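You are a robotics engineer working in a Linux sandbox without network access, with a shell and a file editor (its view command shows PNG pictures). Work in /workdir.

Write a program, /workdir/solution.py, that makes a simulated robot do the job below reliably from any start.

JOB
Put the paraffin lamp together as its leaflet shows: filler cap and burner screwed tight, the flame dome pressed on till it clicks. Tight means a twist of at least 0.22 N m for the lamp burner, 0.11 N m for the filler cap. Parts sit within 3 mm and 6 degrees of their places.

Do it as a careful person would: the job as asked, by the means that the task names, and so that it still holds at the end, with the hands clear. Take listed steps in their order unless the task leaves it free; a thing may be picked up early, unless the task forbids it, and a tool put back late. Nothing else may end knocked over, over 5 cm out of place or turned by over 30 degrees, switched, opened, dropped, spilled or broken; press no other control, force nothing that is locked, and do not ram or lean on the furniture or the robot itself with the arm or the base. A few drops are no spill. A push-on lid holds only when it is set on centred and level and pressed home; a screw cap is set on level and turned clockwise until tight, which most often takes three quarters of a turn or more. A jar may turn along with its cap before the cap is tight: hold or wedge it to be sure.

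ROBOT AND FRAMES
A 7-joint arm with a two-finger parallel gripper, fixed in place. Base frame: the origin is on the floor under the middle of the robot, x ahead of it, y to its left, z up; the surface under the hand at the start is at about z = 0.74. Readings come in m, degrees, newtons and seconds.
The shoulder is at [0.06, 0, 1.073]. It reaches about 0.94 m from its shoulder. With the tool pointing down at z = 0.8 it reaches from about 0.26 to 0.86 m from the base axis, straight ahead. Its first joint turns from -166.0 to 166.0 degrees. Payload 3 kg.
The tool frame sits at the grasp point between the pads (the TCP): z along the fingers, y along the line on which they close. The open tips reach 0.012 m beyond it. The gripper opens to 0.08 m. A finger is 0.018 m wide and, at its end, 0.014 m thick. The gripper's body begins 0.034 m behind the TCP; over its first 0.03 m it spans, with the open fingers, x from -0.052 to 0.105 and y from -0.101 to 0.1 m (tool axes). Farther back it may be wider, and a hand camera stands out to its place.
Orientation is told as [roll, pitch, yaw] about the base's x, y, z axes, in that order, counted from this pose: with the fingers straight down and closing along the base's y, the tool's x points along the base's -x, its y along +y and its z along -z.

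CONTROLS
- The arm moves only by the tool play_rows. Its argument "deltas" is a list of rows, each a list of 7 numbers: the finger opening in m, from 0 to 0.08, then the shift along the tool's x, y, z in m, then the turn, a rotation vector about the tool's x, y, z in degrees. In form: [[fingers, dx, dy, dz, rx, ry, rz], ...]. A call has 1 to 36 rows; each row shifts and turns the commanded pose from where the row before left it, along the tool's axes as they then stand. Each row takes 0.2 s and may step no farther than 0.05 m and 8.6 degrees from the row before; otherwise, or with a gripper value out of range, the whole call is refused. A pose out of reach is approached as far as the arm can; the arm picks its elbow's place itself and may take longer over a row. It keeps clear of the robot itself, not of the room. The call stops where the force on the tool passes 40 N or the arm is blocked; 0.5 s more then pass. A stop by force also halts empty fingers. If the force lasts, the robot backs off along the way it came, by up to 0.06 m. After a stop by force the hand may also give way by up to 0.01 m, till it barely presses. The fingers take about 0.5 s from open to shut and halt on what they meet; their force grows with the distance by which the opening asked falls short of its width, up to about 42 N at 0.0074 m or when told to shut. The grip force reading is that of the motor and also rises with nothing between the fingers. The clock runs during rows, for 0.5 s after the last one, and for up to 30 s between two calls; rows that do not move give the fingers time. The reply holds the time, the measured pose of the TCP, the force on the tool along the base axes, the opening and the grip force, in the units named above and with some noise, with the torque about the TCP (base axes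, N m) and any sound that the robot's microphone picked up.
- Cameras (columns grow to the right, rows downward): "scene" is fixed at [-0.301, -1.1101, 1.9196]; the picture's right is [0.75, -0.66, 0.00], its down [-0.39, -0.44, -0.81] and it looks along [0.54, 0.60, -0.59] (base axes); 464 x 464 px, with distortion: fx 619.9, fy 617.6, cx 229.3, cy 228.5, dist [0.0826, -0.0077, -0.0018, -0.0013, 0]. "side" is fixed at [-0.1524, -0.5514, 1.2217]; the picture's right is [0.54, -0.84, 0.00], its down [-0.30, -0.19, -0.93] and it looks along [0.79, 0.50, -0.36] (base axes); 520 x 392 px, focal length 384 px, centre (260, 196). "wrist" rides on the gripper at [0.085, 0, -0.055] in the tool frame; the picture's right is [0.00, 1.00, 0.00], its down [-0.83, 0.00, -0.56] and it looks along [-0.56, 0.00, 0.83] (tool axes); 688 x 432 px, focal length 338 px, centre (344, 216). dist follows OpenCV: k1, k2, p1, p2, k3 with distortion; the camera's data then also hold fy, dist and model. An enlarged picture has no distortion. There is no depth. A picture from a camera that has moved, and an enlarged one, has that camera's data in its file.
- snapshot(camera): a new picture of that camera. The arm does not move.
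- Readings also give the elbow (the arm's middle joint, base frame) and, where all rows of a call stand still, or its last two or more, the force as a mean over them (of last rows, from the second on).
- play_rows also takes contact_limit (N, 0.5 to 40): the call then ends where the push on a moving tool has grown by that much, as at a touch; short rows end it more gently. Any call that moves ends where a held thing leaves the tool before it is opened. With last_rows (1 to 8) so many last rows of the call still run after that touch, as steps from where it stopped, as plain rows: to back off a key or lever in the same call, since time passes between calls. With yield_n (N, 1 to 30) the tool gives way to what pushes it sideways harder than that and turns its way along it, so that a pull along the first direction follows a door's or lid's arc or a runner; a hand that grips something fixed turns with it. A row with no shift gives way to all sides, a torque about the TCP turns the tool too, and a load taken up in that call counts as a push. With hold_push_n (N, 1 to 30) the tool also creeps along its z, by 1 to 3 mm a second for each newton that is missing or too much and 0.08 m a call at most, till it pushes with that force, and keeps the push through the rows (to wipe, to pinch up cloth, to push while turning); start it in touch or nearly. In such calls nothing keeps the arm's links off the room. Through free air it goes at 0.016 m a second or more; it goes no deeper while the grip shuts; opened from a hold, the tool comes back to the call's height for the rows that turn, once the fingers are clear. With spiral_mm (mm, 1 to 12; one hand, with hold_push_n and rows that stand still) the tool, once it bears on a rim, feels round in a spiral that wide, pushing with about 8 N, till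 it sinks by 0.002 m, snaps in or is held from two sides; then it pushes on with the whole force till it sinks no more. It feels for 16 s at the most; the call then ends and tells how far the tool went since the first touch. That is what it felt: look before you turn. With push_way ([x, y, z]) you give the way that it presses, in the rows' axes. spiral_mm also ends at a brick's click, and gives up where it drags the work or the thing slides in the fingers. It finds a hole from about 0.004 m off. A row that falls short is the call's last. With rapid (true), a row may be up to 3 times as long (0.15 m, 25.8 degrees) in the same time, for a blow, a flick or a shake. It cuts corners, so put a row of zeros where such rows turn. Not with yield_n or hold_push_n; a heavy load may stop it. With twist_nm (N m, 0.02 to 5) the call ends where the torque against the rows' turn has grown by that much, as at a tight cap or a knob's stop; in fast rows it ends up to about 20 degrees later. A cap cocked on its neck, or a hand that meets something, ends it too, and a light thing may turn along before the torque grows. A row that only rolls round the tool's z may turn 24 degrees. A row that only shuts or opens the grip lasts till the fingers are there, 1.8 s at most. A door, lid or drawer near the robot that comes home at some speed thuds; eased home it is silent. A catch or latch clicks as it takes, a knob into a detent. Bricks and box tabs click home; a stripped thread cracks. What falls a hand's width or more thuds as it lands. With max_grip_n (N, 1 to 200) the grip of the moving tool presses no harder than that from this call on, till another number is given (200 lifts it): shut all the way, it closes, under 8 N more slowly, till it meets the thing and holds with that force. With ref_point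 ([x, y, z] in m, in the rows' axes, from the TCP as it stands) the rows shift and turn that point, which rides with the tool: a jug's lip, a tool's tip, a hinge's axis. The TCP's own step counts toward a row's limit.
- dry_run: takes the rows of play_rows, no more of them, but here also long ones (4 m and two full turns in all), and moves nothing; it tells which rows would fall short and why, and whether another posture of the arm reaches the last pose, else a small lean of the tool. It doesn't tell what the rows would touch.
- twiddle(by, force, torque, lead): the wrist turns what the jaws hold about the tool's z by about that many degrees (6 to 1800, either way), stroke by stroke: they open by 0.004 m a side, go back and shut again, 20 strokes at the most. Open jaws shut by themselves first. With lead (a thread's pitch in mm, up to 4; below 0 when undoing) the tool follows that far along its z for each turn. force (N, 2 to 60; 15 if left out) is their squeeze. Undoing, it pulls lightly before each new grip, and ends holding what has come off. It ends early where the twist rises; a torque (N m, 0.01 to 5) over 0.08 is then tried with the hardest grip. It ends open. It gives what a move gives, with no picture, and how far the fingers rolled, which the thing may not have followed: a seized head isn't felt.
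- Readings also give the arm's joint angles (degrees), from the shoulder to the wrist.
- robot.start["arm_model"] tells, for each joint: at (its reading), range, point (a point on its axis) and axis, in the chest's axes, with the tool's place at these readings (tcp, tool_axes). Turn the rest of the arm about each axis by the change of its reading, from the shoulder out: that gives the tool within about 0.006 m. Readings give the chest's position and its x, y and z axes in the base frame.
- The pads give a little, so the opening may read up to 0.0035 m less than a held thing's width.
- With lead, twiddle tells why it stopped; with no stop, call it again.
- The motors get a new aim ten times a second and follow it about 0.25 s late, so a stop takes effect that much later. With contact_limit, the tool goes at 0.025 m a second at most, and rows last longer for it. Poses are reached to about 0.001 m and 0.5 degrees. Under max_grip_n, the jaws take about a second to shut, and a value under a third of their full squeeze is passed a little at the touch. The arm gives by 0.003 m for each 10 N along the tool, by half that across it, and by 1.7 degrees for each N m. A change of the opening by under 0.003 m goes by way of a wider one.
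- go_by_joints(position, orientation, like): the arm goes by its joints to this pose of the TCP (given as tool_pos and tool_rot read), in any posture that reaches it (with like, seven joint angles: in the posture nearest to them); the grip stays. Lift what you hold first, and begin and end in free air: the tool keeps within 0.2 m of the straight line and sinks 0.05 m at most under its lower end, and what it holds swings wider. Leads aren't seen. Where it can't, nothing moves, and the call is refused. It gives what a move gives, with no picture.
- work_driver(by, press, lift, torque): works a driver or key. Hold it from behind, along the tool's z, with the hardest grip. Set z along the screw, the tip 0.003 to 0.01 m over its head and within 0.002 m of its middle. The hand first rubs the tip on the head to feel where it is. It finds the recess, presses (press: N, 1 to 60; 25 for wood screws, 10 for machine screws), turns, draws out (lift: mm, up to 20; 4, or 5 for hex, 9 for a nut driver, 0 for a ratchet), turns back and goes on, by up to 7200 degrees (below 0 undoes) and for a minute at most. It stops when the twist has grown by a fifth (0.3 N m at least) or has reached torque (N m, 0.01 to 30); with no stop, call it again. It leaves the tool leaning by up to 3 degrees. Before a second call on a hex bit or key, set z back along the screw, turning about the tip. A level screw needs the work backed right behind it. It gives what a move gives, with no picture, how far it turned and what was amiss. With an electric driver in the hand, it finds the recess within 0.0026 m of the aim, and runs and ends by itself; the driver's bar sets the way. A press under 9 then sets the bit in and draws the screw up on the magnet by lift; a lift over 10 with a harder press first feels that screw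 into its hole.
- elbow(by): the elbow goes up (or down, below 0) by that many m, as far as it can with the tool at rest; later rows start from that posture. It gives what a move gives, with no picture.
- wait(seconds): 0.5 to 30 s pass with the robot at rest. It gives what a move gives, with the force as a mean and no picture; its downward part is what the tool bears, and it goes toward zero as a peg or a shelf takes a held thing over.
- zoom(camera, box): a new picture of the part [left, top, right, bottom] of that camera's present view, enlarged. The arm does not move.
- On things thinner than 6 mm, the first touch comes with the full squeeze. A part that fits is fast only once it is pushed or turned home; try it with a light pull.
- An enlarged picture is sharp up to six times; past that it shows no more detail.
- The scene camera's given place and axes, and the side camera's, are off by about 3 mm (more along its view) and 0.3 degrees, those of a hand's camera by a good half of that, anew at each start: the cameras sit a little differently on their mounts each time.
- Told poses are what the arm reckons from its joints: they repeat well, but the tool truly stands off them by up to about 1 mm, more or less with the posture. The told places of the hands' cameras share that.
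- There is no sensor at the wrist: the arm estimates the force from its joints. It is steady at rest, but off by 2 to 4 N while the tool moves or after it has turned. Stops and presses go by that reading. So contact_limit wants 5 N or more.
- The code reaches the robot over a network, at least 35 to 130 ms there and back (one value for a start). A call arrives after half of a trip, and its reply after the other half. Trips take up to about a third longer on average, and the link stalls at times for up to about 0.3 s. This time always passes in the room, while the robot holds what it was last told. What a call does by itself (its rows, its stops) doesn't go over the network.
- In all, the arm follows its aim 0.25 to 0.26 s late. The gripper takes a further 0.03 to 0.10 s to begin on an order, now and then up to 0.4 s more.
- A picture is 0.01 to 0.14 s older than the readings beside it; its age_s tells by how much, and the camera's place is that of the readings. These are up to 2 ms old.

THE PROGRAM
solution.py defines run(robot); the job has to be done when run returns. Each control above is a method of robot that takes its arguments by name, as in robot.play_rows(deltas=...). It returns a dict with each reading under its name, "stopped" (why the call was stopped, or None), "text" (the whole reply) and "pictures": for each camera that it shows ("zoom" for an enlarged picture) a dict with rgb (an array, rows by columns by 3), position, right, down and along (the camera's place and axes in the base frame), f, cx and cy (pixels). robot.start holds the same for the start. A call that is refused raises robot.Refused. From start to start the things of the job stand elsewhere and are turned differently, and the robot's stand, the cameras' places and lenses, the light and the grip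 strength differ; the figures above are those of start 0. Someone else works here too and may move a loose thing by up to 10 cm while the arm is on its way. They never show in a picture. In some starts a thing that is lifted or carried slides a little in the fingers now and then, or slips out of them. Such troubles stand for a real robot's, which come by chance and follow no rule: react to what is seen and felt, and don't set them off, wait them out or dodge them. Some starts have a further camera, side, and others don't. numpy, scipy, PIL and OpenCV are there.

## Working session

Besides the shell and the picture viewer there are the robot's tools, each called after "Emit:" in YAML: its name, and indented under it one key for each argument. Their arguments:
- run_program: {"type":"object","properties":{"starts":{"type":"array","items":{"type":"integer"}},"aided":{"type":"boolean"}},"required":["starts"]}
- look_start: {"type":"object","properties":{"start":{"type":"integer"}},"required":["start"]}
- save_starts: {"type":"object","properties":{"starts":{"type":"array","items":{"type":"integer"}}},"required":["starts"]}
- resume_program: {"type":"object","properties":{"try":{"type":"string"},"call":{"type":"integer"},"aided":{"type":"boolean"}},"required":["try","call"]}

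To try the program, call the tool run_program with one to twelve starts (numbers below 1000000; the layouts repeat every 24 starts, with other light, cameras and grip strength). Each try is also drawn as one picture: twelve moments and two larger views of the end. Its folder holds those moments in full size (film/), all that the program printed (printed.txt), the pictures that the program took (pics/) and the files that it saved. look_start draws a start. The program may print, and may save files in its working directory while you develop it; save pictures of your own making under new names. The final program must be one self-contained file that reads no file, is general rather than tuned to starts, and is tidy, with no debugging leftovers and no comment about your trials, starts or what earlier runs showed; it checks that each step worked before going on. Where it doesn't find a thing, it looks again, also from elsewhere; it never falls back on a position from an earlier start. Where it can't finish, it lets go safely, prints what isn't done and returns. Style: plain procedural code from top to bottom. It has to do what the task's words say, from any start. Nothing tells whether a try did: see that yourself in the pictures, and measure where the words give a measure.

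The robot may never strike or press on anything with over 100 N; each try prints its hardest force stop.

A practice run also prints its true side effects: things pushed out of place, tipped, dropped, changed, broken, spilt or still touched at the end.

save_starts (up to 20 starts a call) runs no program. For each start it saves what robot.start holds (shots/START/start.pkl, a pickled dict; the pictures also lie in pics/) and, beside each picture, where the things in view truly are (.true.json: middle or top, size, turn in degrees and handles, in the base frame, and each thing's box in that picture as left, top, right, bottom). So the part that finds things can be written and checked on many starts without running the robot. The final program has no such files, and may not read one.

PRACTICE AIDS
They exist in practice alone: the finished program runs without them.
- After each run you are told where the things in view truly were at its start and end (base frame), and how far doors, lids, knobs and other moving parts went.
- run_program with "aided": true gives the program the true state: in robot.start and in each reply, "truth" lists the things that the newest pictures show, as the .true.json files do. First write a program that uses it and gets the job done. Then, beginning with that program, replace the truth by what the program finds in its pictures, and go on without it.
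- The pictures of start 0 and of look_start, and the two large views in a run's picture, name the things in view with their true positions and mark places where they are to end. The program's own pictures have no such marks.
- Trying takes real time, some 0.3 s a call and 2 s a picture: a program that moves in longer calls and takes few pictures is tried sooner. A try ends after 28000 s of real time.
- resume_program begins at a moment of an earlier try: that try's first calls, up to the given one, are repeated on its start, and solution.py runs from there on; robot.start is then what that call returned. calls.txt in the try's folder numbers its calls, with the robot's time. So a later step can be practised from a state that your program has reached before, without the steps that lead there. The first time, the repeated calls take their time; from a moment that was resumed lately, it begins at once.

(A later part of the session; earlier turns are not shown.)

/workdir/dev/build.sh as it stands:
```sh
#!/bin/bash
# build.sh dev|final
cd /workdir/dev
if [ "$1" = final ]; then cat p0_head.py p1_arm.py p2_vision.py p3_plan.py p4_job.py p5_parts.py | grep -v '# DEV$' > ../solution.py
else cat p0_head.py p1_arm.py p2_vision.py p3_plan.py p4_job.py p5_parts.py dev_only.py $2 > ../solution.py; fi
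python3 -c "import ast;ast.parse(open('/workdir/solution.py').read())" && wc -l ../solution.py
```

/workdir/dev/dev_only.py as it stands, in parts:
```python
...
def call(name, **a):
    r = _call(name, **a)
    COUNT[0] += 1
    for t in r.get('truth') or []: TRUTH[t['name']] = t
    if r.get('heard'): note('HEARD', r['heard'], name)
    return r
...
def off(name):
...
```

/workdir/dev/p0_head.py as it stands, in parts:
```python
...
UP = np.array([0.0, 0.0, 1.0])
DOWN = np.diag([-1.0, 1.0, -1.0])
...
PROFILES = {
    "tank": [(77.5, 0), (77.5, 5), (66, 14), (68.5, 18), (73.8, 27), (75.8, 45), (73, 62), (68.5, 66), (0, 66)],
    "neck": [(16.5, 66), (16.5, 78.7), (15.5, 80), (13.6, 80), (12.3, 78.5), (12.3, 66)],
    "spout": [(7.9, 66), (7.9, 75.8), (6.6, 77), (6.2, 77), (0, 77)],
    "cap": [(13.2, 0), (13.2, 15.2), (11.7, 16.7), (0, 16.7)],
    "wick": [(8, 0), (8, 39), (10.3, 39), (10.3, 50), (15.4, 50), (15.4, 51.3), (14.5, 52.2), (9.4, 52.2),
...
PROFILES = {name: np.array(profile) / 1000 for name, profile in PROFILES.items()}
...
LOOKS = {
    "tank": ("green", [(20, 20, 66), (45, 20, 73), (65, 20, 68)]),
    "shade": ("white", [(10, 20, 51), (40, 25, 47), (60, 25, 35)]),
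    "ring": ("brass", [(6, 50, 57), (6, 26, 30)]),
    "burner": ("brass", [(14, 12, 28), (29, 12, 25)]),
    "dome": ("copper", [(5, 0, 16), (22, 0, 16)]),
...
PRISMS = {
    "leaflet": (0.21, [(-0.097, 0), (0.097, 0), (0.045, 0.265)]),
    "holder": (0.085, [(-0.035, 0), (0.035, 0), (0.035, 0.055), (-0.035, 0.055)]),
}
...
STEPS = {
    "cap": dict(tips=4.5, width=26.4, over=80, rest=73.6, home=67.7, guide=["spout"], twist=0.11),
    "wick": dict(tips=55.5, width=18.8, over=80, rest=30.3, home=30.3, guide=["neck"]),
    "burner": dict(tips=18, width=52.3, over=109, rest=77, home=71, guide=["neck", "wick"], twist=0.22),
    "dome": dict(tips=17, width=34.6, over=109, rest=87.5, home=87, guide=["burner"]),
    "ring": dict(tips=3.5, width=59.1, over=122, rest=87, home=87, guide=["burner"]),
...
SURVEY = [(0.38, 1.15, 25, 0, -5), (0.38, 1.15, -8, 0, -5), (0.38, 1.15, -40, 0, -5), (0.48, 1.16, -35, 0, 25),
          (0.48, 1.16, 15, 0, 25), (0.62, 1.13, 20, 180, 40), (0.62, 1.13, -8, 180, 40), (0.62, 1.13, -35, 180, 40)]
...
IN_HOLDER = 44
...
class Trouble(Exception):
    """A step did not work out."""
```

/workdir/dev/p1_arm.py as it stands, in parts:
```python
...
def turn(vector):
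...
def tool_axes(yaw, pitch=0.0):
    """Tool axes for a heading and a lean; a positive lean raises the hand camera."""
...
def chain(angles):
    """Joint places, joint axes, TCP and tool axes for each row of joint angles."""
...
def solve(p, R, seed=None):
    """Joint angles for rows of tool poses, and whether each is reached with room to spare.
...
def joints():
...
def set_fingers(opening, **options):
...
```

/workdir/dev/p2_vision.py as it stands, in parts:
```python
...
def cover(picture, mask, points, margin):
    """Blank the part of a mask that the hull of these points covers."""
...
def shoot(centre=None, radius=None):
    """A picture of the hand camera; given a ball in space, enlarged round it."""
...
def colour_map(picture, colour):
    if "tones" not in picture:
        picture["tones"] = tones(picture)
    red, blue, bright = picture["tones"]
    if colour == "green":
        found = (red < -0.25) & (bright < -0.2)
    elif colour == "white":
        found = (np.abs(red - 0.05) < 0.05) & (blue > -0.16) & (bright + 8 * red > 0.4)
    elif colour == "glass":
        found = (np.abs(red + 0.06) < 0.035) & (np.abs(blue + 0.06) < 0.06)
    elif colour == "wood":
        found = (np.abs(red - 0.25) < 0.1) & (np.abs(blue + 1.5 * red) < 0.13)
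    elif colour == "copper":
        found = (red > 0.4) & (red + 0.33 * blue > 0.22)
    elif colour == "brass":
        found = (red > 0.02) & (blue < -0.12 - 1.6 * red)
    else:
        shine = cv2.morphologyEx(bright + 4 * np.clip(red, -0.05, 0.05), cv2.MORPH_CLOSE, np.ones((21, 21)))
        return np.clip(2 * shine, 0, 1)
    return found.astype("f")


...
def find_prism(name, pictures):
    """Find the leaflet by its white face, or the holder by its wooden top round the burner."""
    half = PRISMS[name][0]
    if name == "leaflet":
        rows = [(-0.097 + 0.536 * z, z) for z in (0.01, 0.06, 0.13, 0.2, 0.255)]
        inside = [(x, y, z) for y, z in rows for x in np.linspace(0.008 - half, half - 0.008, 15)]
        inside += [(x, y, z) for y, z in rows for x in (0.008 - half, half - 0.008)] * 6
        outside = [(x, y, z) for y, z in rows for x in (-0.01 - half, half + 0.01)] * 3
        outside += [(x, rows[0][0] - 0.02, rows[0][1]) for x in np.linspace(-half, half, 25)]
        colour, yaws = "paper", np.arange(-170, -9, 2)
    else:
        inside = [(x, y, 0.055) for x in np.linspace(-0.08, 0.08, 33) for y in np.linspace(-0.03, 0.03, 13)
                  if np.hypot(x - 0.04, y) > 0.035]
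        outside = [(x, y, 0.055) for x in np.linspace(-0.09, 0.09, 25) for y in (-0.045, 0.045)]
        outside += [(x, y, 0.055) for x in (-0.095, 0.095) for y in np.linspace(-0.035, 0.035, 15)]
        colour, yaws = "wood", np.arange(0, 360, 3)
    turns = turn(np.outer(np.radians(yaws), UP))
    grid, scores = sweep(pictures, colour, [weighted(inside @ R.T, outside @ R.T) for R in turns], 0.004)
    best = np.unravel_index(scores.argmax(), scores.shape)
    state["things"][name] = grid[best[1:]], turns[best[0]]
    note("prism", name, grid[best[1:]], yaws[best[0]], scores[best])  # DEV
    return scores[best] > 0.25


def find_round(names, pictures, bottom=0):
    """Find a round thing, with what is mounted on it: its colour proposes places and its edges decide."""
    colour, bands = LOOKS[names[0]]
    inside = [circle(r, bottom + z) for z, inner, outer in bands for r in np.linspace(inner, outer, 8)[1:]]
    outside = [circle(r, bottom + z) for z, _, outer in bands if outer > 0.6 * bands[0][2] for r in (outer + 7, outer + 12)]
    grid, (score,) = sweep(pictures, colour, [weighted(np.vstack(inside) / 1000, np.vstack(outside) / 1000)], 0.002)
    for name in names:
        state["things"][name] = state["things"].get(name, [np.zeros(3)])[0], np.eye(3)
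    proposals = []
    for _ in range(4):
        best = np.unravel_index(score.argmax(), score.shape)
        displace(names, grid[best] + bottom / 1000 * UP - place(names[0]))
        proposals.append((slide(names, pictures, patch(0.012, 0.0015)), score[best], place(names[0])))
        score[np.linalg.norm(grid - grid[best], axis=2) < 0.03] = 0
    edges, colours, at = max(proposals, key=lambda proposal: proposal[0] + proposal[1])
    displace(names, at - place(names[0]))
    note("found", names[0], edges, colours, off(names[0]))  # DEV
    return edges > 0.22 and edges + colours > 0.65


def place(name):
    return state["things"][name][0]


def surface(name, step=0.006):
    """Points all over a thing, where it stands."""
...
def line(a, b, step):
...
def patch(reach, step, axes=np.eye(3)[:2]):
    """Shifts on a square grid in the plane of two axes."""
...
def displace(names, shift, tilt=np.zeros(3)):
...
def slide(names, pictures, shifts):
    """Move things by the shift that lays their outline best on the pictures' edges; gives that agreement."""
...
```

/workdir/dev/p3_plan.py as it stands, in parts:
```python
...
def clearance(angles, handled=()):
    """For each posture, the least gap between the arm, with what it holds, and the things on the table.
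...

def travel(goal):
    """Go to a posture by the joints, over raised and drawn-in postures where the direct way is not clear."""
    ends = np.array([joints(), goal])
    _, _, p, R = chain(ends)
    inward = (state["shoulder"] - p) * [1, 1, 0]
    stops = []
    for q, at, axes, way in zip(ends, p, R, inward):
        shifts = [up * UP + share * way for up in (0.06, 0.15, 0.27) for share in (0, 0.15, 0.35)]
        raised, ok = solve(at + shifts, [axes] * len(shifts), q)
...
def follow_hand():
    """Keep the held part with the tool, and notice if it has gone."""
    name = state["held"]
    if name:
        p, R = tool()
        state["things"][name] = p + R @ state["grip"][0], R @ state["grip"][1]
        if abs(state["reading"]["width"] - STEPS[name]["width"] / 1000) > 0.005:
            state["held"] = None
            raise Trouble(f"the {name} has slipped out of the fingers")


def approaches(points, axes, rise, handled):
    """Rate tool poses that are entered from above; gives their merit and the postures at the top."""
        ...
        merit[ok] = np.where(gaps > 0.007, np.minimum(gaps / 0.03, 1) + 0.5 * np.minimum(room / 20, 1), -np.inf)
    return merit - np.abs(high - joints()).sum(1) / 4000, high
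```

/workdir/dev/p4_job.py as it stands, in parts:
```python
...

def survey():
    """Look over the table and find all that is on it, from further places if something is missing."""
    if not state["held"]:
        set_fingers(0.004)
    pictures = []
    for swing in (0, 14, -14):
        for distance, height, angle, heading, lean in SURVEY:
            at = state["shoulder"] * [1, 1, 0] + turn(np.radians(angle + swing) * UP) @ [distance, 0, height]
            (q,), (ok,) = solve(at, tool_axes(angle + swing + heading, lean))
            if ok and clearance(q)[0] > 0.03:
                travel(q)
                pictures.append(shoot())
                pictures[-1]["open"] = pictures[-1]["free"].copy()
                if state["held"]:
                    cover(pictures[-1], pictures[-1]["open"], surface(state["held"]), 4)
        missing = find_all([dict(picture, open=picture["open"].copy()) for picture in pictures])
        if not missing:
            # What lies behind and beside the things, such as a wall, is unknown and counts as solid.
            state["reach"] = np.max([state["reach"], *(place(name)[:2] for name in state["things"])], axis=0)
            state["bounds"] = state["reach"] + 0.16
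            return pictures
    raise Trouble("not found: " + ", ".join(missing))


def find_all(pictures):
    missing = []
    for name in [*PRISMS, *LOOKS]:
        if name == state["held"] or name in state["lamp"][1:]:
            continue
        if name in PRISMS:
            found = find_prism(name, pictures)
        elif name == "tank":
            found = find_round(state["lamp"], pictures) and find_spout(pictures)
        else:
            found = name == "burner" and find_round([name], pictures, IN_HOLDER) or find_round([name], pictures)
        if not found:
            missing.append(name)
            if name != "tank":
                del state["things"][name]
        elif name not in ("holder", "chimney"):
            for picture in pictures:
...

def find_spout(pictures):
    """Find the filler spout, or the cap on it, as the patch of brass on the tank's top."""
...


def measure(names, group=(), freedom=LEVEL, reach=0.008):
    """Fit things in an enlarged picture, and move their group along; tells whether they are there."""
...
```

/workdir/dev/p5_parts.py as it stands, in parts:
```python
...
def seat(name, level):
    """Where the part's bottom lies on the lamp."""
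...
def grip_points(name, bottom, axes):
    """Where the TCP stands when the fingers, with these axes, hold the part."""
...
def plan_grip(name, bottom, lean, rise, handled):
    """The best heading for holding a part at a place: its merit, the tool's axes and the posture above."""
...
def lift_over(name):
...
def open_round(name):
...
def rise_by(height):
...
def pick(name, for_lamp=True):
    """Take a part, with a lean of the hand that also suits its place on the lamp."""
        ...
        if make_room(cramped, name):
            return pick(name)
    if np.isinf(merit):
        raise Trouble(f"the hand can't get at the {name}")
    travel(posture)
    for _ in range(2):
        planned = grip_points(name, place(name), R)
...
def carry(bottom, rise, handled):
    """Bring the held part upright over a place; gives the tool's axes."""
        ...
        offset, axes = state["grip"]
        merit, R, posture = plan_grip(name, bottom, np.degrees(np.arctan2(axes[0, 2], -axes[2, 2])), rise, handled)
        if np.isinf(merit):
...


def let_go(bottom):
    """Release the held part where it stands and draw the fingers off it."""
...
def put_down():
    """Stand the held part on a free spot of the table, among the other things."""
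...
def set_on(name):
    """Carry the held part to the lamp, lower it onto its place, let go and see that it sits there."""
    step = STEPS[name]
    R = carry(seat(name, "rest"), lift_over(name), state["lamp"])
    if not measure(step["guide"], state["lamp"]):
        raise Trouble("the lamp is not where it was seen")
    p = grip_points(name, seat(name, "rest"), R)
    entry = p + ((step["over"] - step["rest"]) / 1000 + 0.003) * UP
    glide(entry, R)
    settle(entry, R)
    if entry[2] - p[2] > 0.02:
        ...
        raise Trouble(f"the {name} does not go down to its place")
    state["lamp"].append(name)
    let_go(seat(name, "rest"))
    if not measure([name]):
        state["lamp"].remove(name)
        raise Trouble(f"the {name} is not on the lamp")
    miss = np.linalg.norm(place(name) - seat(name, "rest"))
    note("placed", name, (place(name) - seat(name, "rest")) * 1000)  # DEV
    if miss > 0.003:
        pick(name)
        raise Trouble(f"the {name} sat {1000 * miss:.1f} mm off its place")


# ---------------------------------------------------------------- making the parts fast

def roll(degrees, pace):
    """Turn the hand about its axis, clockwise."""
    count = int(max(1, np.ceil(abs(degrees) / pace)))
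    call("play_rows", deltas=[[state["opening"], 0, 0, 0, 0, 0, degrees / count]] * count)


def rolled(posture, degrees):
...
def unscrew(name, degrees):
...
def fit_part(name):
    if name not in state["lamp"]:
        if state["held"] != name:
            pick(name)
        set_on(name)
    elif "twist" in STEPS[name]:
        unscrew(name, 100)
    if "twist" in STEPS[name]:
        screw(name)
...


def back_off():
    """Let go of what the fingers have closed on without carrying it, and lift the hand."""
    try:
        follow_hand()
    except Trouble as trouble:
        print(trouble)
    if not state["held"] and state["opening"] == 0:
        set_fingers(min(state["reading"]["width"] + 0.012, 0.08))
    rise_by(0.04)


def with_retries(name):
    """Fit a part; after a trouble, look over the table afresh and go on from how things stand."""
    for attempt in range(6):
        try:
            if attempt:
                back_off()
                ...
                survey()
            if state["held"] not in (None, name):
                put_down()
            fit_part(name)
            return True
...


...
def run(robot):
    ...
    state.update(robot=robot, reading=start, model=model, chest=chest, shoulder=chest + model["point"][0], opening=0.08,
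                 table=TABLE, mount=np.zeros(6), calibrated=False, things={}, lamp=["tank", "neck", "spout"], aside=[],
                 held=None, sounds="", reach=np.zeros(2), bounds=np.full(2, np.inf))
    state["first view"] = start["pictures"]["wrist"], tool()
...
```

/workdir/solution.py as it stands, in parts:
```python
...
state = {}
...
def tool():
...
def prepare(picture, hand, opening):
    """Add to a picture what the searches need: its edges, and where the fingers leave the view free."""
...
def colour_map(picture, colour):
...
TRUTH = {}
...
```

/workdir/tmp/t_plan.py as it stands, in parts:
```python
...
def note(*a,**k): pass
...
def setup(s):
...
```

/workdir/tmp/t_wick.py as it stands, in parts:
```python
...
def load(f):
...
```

```bash
cd /workdir; cat > tmp/lib.py <<'E'
import sys,os,pickle,glob,time,json,numpy as np,cv2
os.chdir('/workdir/tmp'); sys.path.insert(0,'/workdir')
import solution as S
np.set_printoptions(suppress=True,precision=2)
st0=pickle.load(open('/workdir/shots/0/start.pkl','rb'))
def base(s):
    st=pickle.load(open(f'/workdir/shots/{s}/start.pkl','rb')); m={k:np.array(v,float) for k,v in st['arm_model'].items()}; chest=np.array(st['chest position'])
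    S.state.update(reading=st,model=m,chest=chest,shoulder=chest+m['point'][0],opening=.04,table=.74,held=None,mount=np.zeros(6),things={},lamp=['tank','neck','spout'],bounds=np.full(2,np.inf))
    S.state['first view']=st['pictures']['wrist'],S.tool()
def load_pic(path,width=.004):
    j=json.load(open(path[:-4]+'.json')); pic={k:(np.array(v) if isinstance(v,list) else v) for k,v in j.items()}; pic['rgb']=cv2.imread(path)[:,:,::-1].copy()
    first,(p0,R0)=S.state['first view']; A0=np.column_stack([first[k] for k in('right','down','along')]); A=np.column_stack([pic[k] for k in('right','down','along')])
    R=A@A0.T@R0; p=pic['position']-R@R0.T@(first['position']-p0)
    pic=S.prepare(pic,(p,R),width); pic['open']=pic['free'].copy(); return pic
def wrist_pics(run,after): return [f for f in sorted(glob.glob(f'/workdir/runs/{run}/pics/*_wrist.png')) if int(os.path.basename(f).split('_')[0])>after]
def from_fit(f):
    p,w,things,mount,tag,names,grip,T=pickle.load(open(f'/workdir/runs/{f}.pkl','rb')); S.state.update(things=dict(things),mount=mount,grip=grip,table=things['neck'][0][2]); S.TRUTH.update(T); return S.prepare(p,p['hand'],w)
E
cat > tmp/t_lamp.py <<'E'
from lib import *
base(6); from_fit('027_start6/fit39'); fs=wrist_pics('027_start6',500)[:8]; pics=[load_pic(f) for f in fs]
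ims=[]
for p in pics[:8]:
    im=p['rgb'][:,:,::-1].copy(); g=S.colour_map(p,'green'); im[g>0]=(0,255,0); ims.append(cv2.resize(im,None,fx=.66,fy=.66))
cv2.imwrite('m.png',np.vstack([np.hstack(ims[:3]),np.hstack(ims[3:6]),np.hstack((ims[6:]+ims)[:3])]))
E
cd tmp; python3 t_lamp.py
```

```text
(no output)
```

View /workdir/tmp/m.png

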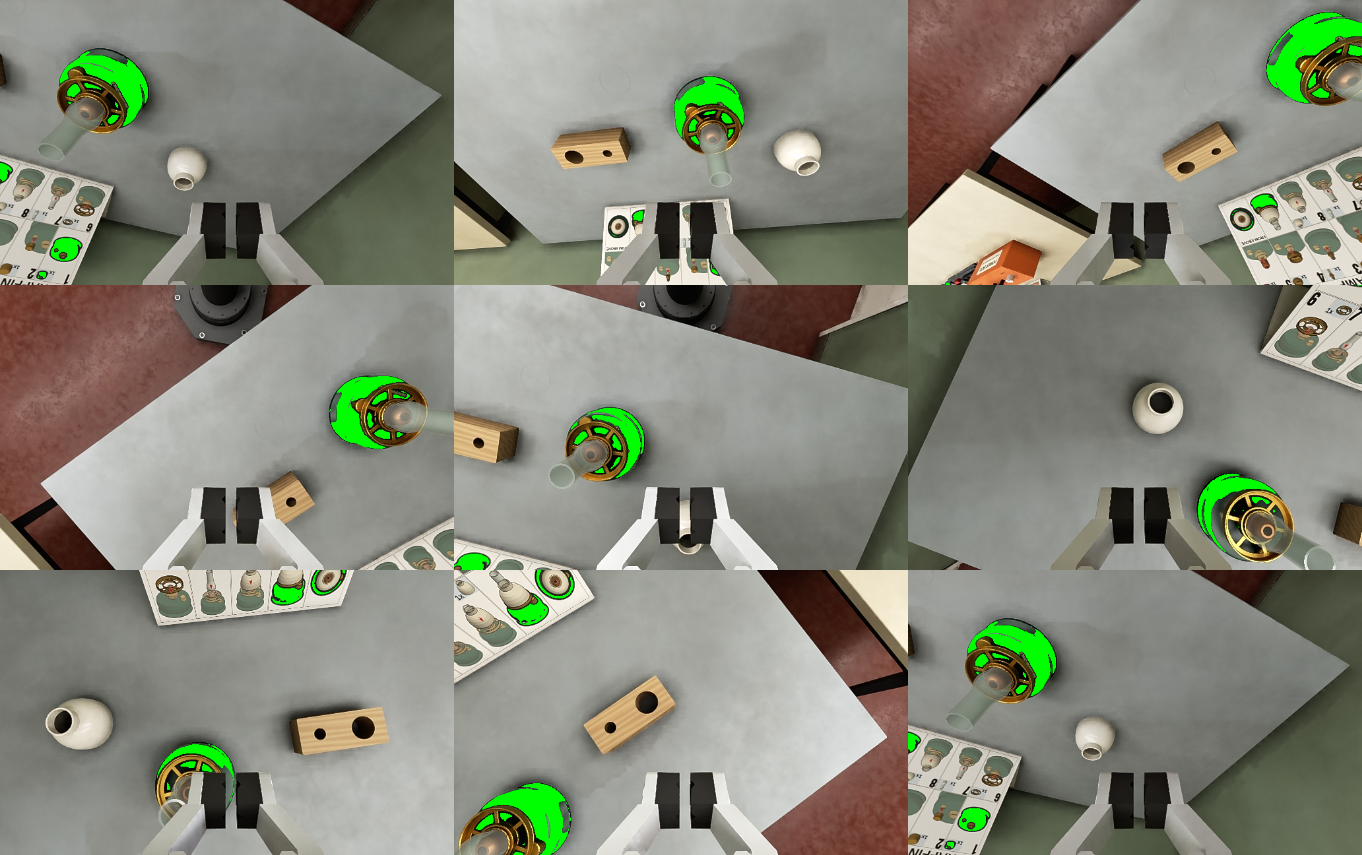

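```bash
cd /workdir; python3 - <<'E'
def sub(f,a,b,n=1):
    s=open(f).read(); assert s.count(a)>=1,(f,a); open(f,'w').write(s.replace(a,b,n))
f='dev/p2_vision.py'
sub(f,'''        found = (red < -0.25) & (bright < -0.2)
''','''        found = ((red < -0.25) & (bright < -0.2)).astype(np.uint8)
        for border in cv2.findContours(found, cv2.RETR_EXTERNAL, cv2.CHAIN_APPROX_SIMPLE)[0]:
            cv2.fillConvexPoly(found, cv2.convexHull(border), 1)
''')
s=open(f).read(); a=s.index('    for name in names:\n        state["things"][name] = state["things"].get('); b=s.index('def place(name)')
s=s[:a]+'''    before = dict(state["things"])
    for name in names:
        state["things"][name] = before.get(name, [np.zeros(3)])[0], np.eye(3)
    proposals, distance = [], np.linalg.norm((grid - place(names[0]))[..., :2], axis=2)
    for k in range(5):
        best = np.unravel_index(distance.argmin() if k == 0 else score.argmax(), score.shape)
        displace(names, grid[best] + bottom / 1000 * UP - place(names[0]))
        proposals.append((slide(names, pictures, patch(0.012, 0.0015)), score[best], place(names[0])))
        score[np.linalg.norm(grid - grid[best], axis=2) < 0.03 * bool(k)] = 0
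    edges, colours, at = max(proposals, key=lambda proposal: proposal[0] + proposal[1])
    displace(names, at - place(names[0]))
    note("found", names[0], edges, colours, off(names[0]))  # DEV
    if edges < 0.22 or edges + colours < 0.65:
        state["things"] = before
    return state["things"] is not before


'''+s[b:]
open(f,'w').write(s)
f='dev/p4_job.py'
s=open(f).read(); a=s.index('def survey():'); b=s.index('def find_spout(')
s=s[:a]+'''def survey():
    """Look over the table and find all that is on it, from further places if something is missing.

    A held part is kept upright; as it hides much of the view, only the lamp is sought then."""
    held = state["held"]
    if not held:
        set_fingers(0.004)
    sought = ["tank"] if held else [name for name in (*PRISMS, *LOOKS) if name not in state["lamp"][1:]]
    pictures = []
    for swing in (0, 14, -14):
        for distance, height, angle, heading, lean in SURVEY:
            at = state["shoulder"] * [1, 1, 0] + turn(np.radians(angle + swing) * UP) @ [distance, 0, height]
            (q,), (ok,) = solve(at, tool_axes(angle + swing + heading, upright_lean() if held else lean))
            if ok and clearance(q)[0] > 0.03:
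                travel(q)
                pictures.append(shoot())
                pictures[-1]["open"] = pictures[-1]["free"].copy()
                for name in ("leaflet", held) if held else ():
                    cover(pictures[-1], pictures[-1]["open"], surface(name), 4)
        missing = find_all(sought, [dict(picture, open=picture["open"].copy()) for picture in pictures]) if pictures else sought
        if not missing:
            # What lies behind and beside the things, such as a wall, is unknown and counts as solid.
            state["reach"] = np.max([state["reach"], *(place(name)[:2] for name in state["things"])], axis=0)
            state["bounds"] = state["reach"] + 0.16
            return pictures
    raise Trouble("not found: " + ", ".join(missing))


def find_all(names, pictures):
    """Find these things one by one, blanking each in the pictures; gives those that are missing."""
    missing = []
    for name in names:
        if name in PRISMS:
            found = find_prism(name, pictures)
        elif name == "tank":
            found = find_round(state["lamp"], pictures) and ("wick" in state["lamp"] or find_spout(pictures))
        else:
            found = name == "burner" and find_round([name], pictures, IN_HOLDER) or find_round([name], pictures)
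        if not found:
            missing.append(name)
        elif name not in ("holder", "chimney"):
            for picture in pictures:
                cover(picture, picture["open"], surface(name), 1)
    return missing


'''+s[b:]
open(f,'w').write(s)
f='dev/p2_vision.py'
sub(f,'''    state["things"][name] = grid[best[1:]], turns[best[0]]
    note("prism", name, grid[best[1:]], yaws[best[0]], scores[best])  # DEV
    return''','''    note("prism", name, grid[best[1:]], yaws[best[0]], scores[best])  # DEV
    if scores[best] > 0.25:
        state["things"][name] = grid[best[1:]], turns[best[0]]
    return''')
f='dev/p3_plan.py'
sub(f,'''def travel(goal):''','''def upright_lean():
    """The lean of the hand at which the held part stands upright."""
    axis = state["grip"][1][:, 2]
    return np.degrees(np.arctan2(axis[0], -axis[2]))


def travel(goal):''')
E
dev/build.sh dev; cat > tmp/t_lamp.py <<'E'
from lib import *
for s,run,fit,after in((6,'027_start6','fit39',500),(4,'027_start4','fit39',560)):
    base(s); fs=wrist_pics(run,after)
    for k in (0,8,16,24):
        from_fit(f'{run}/{fit}'); S.state['lamp']+=['cap','wick','burner','dome','ring','chimney'] if len(S.state['lamp'])==3 else []
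        S.displace(S.state['lamp'],np.array([.05,.05,0])*(k%16>0))
        pics=[load_pic(f) for f in fs[k:k+8]]; t=time.time()
        print(S.find_all(['leaflet','holder','tank','shade'],pics),time.time()-t)
E
cd tmp; python3 t_lamp.py; grep found log.txt; cat t_survey.py | head -30
```

```text
1289 ../solution.py
[] 7.510777235031128
[] 6.807754278182983
[] 6.977891445159912
[] 6.887650966644287
['shade'] 6.900820970535278
['shade'] 7.621862888336182
['shade'] 7.214909553527832
['shade'] 7.6499855518341064
0 t0 found tank 0.686 0.294 err[1. 0.]
0 t0 found shade 0.791 0.409 err[ 2.  -1.5]
0 t0 found tank 0.459 0.432 err[-5. -1.]
0 t0 found shade 0.777 0.417 err[ 3.5 -1. ]
0 t0 found tank 0.689 0.363 err[1.5 0.5]
0 t0 found shade 0.775 0.396 err[ 3.5 -1. ]
0 t0 found tank 0.463 0.346 err[-5.  2.]
0 t0 found shade 0.777 0.406 err[ 2.  -1.5]
0 t0 found tank 0.533 0.203 err[2.  0.5]
0 t0 found shade 0.0571 0.0895 err[ 362. -337.]
0 t0 found tank 0.615 0.288 err[0.  1.5]
0 t0 found shade 0.0533 0.114 err[-158.5   39. ]
0 t0 found tank 0.441 0.222 err[2.  0.5]
0 t0 found shade 0.14 0.105 err[-306.5 -490. ]
0 t0 found tank 0.418 0.268 err[-1.  5.]
0 t0 found shade 0.151 0.155 err[  76.5 -121. ]
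import pickle,sys,time
src=''.join(open(f'/workdir/dev/{f}.py').read() for f in('p0_head','p1_arm','p2_vision')); exec(src)
N={'tank':'lamp tank','shade':'lamp shade','ring':'shade ring','burner':'lamp burner','dome':'flame dome','wick':'wick tube','cap':'filler cap','chimney':'lamp chimney','leaflet':'lamp leaflet','holder':'wooden wick holder'}
for s in map(int,sys.argv[1:]):
    T,log=pickle.load(open(f'/workdir/runs/011_start{s}/survey.pkl','rb')); t0=time.time()
    state.update(mount=np.zeros(6),things={})
    pics=[prepare(*l) for l in log]
    for p in pics: p['open']=p['free'].copy()
    out=f'{s}: '
    for n in('leaflet','holder'):
        sc=find_prism(n,pics); p,R=state['things'][n]; yaw=np.degrees(np.arctan2(R[1,0],R[0,0]))
        out+=f"{n} {sc:.2f} "+(f"{((p[:2]-T[N[n]]['centre'][:2])*1000).round()} {(yaw-T[N[n]]['yaw']+90)%180-90:.0f} " if N[n] in T else f'{p[:2].round(3)} {yaw:.0f} ')
        if n=='leaflet':
            for p in pics: cover(p,p['open'],hull_points(n),2)
    print(out); out='   '
    for n in LOOKS:
        pr=find_round(n,pics); q=refine([n],pics,np.eye(6)[:2]*.005)
        e=np.linalg.norm(state['things'][n][0][:2]-T[N[n]]['centre'][:2])*1000
        alt=[x for x in pr if np.linalg.norm(x[3][0]-pr[0][3][0])>.015]
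        out+=f"{n[:4]} {e:.0f} ({pr[0][1]:.2f},{pr[0][2]:.2f},{q:.2f}|{alt[0][1]:.2f},{alt[0][2]:.2f}) "
        if n!='chimney':
            for p in pics: cover(p,p['open'],hull_points(n),1)
    print(out,round(time.time()-t0,1))
```

```bash
cd /workdir; python3 - <<'E'
def sub(f,a,b,n=1):
    s=open(f).read(); assert s.count(a)>=1,(f,a); open(f,'w').write(s.replace(a,b,n))
sub('dev/p2_vision.py','''    if edges < 0.22 or edges + colours < 0.65:
        state["things"] = before
    return state["things"] is not before
''','''    found = edges > 0.22 and edges + colours > 0.65 or "ring" in names[1:] and edges > 0.33
    if not found:
        state["things"] = before
    return found
''')
sub('dev/p3_plan.py','''    return merit - np.abs(high - joints()).sum(1) / 4000, high''','''    return merit - np.abs(high - joints()).sum(1) / (1000 if state["held"] else 4000), high''')
sub('dev/p5_parts.py','''np.degrees(np.arctan2(axes[0, 2], -axes[2, 2])), rise''','''upright_lean(), rise''')
E
cat > tmp/t_tilt.py <<'E'
import sys; sys.argv=sys.argv[:1]
exec(open('/workdir/tmp/t_plan.py').read().split("if __name__")[0])
def setq(q):
    _,_,p,R=chain(q); state['reading']=dict(state['reading'],**{'joint angles':list(q),'tool_pos':p[0],'tool_rot':Rotation.from_matrix(R[0]@DOWN).as_euler('xyz',degrees=True)})
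for s in range(12):
    setup(s); out=f'{s}: '
    for name,step in STEPS.items():
        state['opening']=step['width']/1000+.016; state['held']=None
        handled=[name,'holder'] if name=='burner' else [name]
        rise = PROFILES[name][:, 1].max() - step["tips"] / 1000 + 0.045
        options=[]
        for lean in (62, 70) if name == "shade" else (0, 15, 25, 35, 45, 55, -15):
            here,R,post=plan_grip(name, place(name), lean, rise, handled); there=plan_grip(name, seat(name, "rest"), lean, lift_over(name), state["lamp"] + [name])[0]
            options.append((min(here,there)-abs(lean)/120,R,post,lean))
            if min(here,there)>1.25: break
        m,R,post,lean=max(options,key=lambda o:o[0])
        if np.isfinite(m):
            p=grip_points(name,place(name),R); state.update(grip=((place(name)-p)@R,R.T),held=name); setq(post); state['reading']['width']=step['width']/1000; follow_hand()
            m2,R2,goal=plan_grip(name,seat(name,'rest'),lean,lift_over(name),state['lamp'])
            path=line(post,goal,5); ax=chain(path)[3]@state['grip'][1][:,2]
            out+=f' {name[:4]} L{lean} d{np.abs(post-goal).max():.0f} t{np.degrees(np.arccos(ax[:,2].clip(-1,1))).max():.0f} |'; setq(goal)
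        state['things'][name]=seat(name,'home'),np.eye(3); state['lamp'].append(name)
    print(out,flush=True)
E
python3 tmp/t_tilt.py
```

```text
0:  cap L0 d41 t0 | wick L0 d44 t0 | burn L0 d69 t0 | dome L0 d54 t0 | ring L0 d81 t0 | chim L25 d28 t0 | shad L62 d41 t2 |
1:  cap L0 d48 t0 | wick L0 d43 t0 | burn L0 d21 t0 | dome L15 d47 t0 | ring L0 d16 t0 | chim L15 d50 t0 | shad L62 d43 t1 |
2:  cap L15 d29 t0 | wick L0 d15 t0 | burn L0 d31 t0 | dome L15 d52 t0 | ring L0 d20 t0 | chim L0 d44 t0 | shad L62 d36 t1 |
3:  cap L0 d54 t0 | wick L0 d27 t0 | burn L0 d30 t0 | dome L0 d44 t0 | ring L0 d25 t0 | chim L0 d21 t0 | shad L62 d38 t2 |
4:  cap L15 d168 t13 | wick L25 d49 t0 | burn L0 d32 t0 | dome L0 d25 t0 | ring L0 d64 t0 | chim L0 d29 t0 | shad L62 d27 t0 |
5:  cap L0 d28 t0 | wick L0 d29 t0 | burn L0 d27 t0 | dome L0 d29 t0 | ring L0 d37 t0 | chim L0 d14 t0 | shad L62 d44 t3 |
6:  cap L0 d14 t0 | wick L0 d70 t0 | burn L0 d39 t0 | ring L0 d26 t0 | chim L15 d73 t0 | shad L62 d46 t3 |
7:  cap L0 d21 t0 | wick L0 d42 t0 | burn L0 d69 t0 | dome L25 d106 t6 | ring L0 d48 t0 | chim L0 d55 t0 | shad L62 d33 t0 |
8:  cap L0 d23 t0 | wick L0 d42 t0 | burn L0 d32 t0 | dome L15 d19 t1 | ring L0 d58 t0 | chim L0 d19 t0 | shad L62 d55 t4 |
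9:  cap L0 d53 t0 | wick L35 d56 t1 | burn L0 d19 t0 | dome L25 d30 t1 | ring L0 d68 t0 | chim L0 d17 t0 | shad L62 d28 t1 |
10:  cap L35 d147 t26 | wick L0 d38 t0 | burn L0 d27 t0 | dome L0 d34 t0 | ring L0 d26 t0 | chim L15 d66 t0 | shad L62 d47 t0 |
11:  cap L15 d49 t1 | wick L0 d22 t0 | burn L0 d35 t0 | dome L25 d48 t0 | ring L0 d56 t0 | chim L0 d16 t0 | shad L62 d25 t1 |
```

```bash
cd /workdir; python3 - <<'E'
def sub(f,a,b,n=1):
    s=open(f).read(); assert s.count(a)>=1,(f,a); open(f,'w').write(s.replace(a,b,n))
f='dev/p5_parts.py'
sub(f,'''    R = carry(seat(name, "rest"), lift_over(name), state["lamp"])
    if not measure(step["guide"], state["lamp"]):
        raise Trouble("the lamp is not where it was seen")
''','''    R = carry(seat(name, "rest"), lift_over(name), state["lamp"])
    if not measure(step["guide"], state["lamp"]):
        survey()
        R = carry(seat(name, "rest"), lift_over(name), state["lamp"])
        if not measure(step["guide"], state["lamp"]):
            raise Trouble("the lamp is not where it was seen")
''')
sub(f,'''    state["lamp"].append(name)
    let_go(seat(name, "rest"))
    if not measure([name]):
        state["lamp"].remove(name)
        raise Trouble(f"the {name} is not on the lamp")
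    miss = np.linalg.norm(place(name) - seat(name, "rest"))
    note("placed", name, (place(name) - seat(name, "rest")) * 1000)  # DEV
    if miss > 0.003:
        pick(name)
        raise Trouble(f"the {name} sat {1000 * miss:.1f} mm off its place")
''','''    let_go(seat(name, "rest"))
    if not sits(name):
        raise Trouble(f"the {name} is not on the lamp")


def sits(name):
    """Look whether a part is on the lamp; one that sits off its place is taken off again."""
    state["things"][name] = seat(name, "rest"), np.eye(3)
    if not measure([name]):
        del state["things"][name]
        return False
    state["lamp"].append(name)
    miss = np.linalg.norm(place(name) - seat(name, "rest"))
    note("placed", name, (place(name) - seat(name, "rest")) * 1000)  # DEV
    if miss > 0.003:
        pick(name)
        raise Trouble(f"the {name} sat {1000 * miss:.1f} mm off its place")
    return True
''')
sub(f,'''        if state["held"] != name:
            pick(name)
        set_on(name)
    elif "twist" in STEPS[name]:
        unscrew(name, 100)
''','''        pick(name)
        set_on(name)
    elif place(name)[2] < seat(name, "rest")[2] - 0.004:
        unscrew(name, 100)
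''')
sub(f,'''def back_off():
    """Let go of what the fingers have closed on without carrying it, and lift the hand."""
    try:
        follow_hand()
    except Trouble as trouble:
        print(trouble)
    if not state["held"] and state["opening"] == 0:
        set_fingers(min(state["reading"]["width"] + 0.012, 0.08))
    rise_by(0.04)
''','''def back_off():
    """Free and lift the hand. A part that it still holds is put down; one lost over the lamp may have landed right."""
    try:
        follow_hand()
    except Trouble as trouble:
        print(trouble)
    if not state["held"] and state["opening"] == 0:
        set_fingers(min(state["reading"]["width"] + 0.012, 0.08))
    rise_by(0.04)
    lost, state["lost"] = state["lost"], None
    if state["held"]:
        put_down()
    elif lost and np.linalg.norm((place(lost) - seat(lost, "rest"))[:2]) < 0.02:
        open_round(lost)
        sits(lost)
''')
sub(f,'''            if state["held"] not in (None, name):
                put_down()
''','')
sub(f,'''        back_off()
        if state["held"]:
            put_down()
        travel(posture)''','''        back_off()
        travel(posture)''')
sub(f,'held=None, sounds=""','held=None, lost=None, sounds=""')
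sub('dev/p3_plan.py','''            state["held"] = None
            raise''','''            state.update(held=None, lost=name)
            raise''')
sub('dev/dev_only.py','''    if r.get('heard'):''','''    if r.get('stopped') and name != 'twiddle': note('STOP', name, r['stopped'][:110])
    if r.get('heard'):''')
sub('dev/x_lib.py','aside=[],','aside=[], lost=None,')
E
dev/build.sh dev
```

```text
1303 ../solution.py
```

Emit:
run_program:
  starts: [1,2,3,6]
  aided: true

```text
start 1: the program ran to its end; ended at 834 s after 583 calls; force stops 0; side effects: none; picture: runs/031_start1/film.png
truly, at the start (base frame, m): lamp tank middle [0.662, -0.142, 0.78], turned 179.0 degrees; wick tube middle [0.773, -0.265, 0.78], turned 79.0 degrees; shade ring middle [0.653, 0.029, 0.746], turned -22.0 degrees; lamp chimney middle [0.761, -0.371, 0.807], turned 81.0 degrees; lamp shade middle [0.693, 0.232, 0.782], turned 28.0 degrees; filler cap middle [0.8, -0.041, 0.749], turned 67.0 degrees; lamp burner middle [0.627, -0.38, 0.799], turned -75.0 degrees; flame dome middle [0.832, -0.148, 0.757], turned 115.0 degrees
truly, at the end (base frame, m): lamp tank middle [0.66, -0.143, 0.78], turned 174.0 degrees; wick tube middle [0.66, -0.143, 0.809], turned 85.0 degrees; shade ring middle [0.66, -0.144, 0.833], turned -37.0 degrees; lamp chimney middle [0.66, -0.143, 0.894], turned 100.0 degrees; lamp shade middle [0.661, -0.145, 0.871], turned -2.0 degrees; filler cap middle [0.605, -0.137, 0.816], turned 52.0 degrees; lamp burner middle [0.66, -0.143, 0.826], turned -74.0 degrees; flame dome middle [0.66, -0.143, 0.844], turned 115.0 degrees
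The lamp is put together.

start 2: the program ran to its end; ended at 896 s after 588 calls; force stops 0; side effects: none; picture: runs/031_start2/film.png
truly, at the start (base frame, m): lamp tank middle [0.665, -0.044, 0.78], turned 171.0 degrees; wick tube middle [0.639, -0.205, 0.78], turned -66.0 degrees; shade ring middle [0.583, 0.127, 0.746], turned 177.0 degrees; lamp chimney middle [0.459, -0.056, 0.807], turned -110.0 degrees; lamp shade middle [0.707, 0.416, 0.782], turned -122.0 degrees; filler cap middle [0.656, -0.279, 0.749], turned -97.0 degrees; lamp burner middle [0.532, -0.329, 0.799], turned -86.0 degrees; flame dome middle [0.313, -0.269, 0.757], turned 51.0 degrees
truly, at the end (base frame, m): lamp tank middle [0.663, -0.042, 0.78], turned 169.0 degrees; wick tube middle [0.663, -0.042, 0.809], turned -50.0 degrees; shade ring middle [0.663, -0.042, 0.833], turned 161.0 degrees; lamp chimney middle [0.663, -0.042, 0.894], turned -110.0 degrees; lamp shade middle [0.664, -0.042, 0.871], turned -162.0 degrees; filler cap middle [0.609, -0.031, 0.816], turned -77.0 degrees; lamp burner middle [0.663, -0.042, 0.826], turned -76.0 degrees; flame dome middle [0.663, -0.042, 0.844], turned 81.0 degrees
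cap: the views of the tank do not agree
dome: the fingers missed the dome
shade: the shade is not where it was seen
The lamp is put together.

start 3: the program ran to its end; ended at 963 s after 652 calls; force stops 0; side effects: none; picture: runs/031_start3/film.png
truly, at the start (base frame, m): lamp tank middle [0.617, -0.135, 0.78], turned -116.0 degrees; wick tube middle [0.683, -0.286, 0.78], turned -81.0 degrees; shade ring middle [0.566, 0.099, 0.746], turned 23.0 degrees; lamp chimney middle [0.729, 0.031, 0.807], turned 46.0 degrees; lamp shade middle [0.697, 0.3, 0.782], turned 133.0 degrees; filler cap middle [0.708, -0.388, 0.749], turned 177.0 degrees; lamp burner middle [0.497, -0.415, 0.799], turned -55.0 degrees; flame dome middle [0.794, -0.059, 0.757], turned 122.0 degrees
truly, at the end (base frame, m): lamp tank middle [0.616, -0.135, 0.78], turned -118.0 degrees; wick tube middle [0.616, -0.135, 0.809], turned -74.0 degrees; shade ring middle [0.616, -0.135, 0.833], turned -8.0 degrees; lamp chimney middle [0.615, -0.135, 0.894], turned 26.0 degrees; lamp shade middle [0.616, -0.135, 0.871], turned 93.0 degrees; filler cap middle [0.589, -0.183, 0.816], turned -176.0 degrees; lamp burner middle [0.616, -0.135, 0.826], turned -37.0 degrees; flame dome middle [0.616, -0.135, 0.844], turned 109.0 degrees
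cap: the views of the tank do not agree
dome: the dome does not go down to its place
ring: the ring does not go down to its place
ring: the ring has slipped out of the fingers
The lamp is put together.

start 6: the program ran to its end; ended at 883 s after 434 calls; force stops 0; side effects: none; picture: runs/031_start6/film.png
truly, at the start (base frame, m): lamp tank middle [0.622, -0.017, 0.78], turned -141.0 degrees; wick tube middle [0.766, -0.348, 0.78], turned 71.0 degrees; shade ring middle [0.579, 0.233, 0.746], turned -174.0 degrees; lamp chimney middle [0.885, 0.025, 0.807], turned -153.0 degrees; lamp shade middle [0.768, 0.207, 0.782], turned -19.0 degrees; filler cap middle [0.587, -0.175, 0.749], turned 106.0 degrees; lamp burner middle [0.683, -0.353, 0.799], turned -89.0 degrees; flame dome middle [0.915, -0.061, 0.757], turned 153.0 degrees
truly, at the end (base frame, m): lamp tank middle [0.622, -0.018, 0.78], turned -141.0 degrees; wick tube middle [0.773, -0.314, 0.754], turned 140.0 degrees; shade ring middle [0.579, 0.233, 0.746], turned -174.0 degrees; lamp chimney middle [0.885, 0.025, 0.807], turned -153.0 degrees; lamp shade middle [0.768, 0.207, 0.782], turned -19.0 degrees; filler cap middle [0.579, -0.052, 0.816], turned 116.0 degrees; lamp burner middle [0.683, -0.353, 0.799], turned -89.0 degrees; flame dome middle [0.915, -0.061, 0.757], turned 153.0 degrees
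wick: the wick has slipped out of the fingers
wick: not found: wick
wick: not found: wick
wick: not found: wick
wick: not found: wick
wick: not found: wick
Not done: wick, burner, dome, ring, chimney, shade
```

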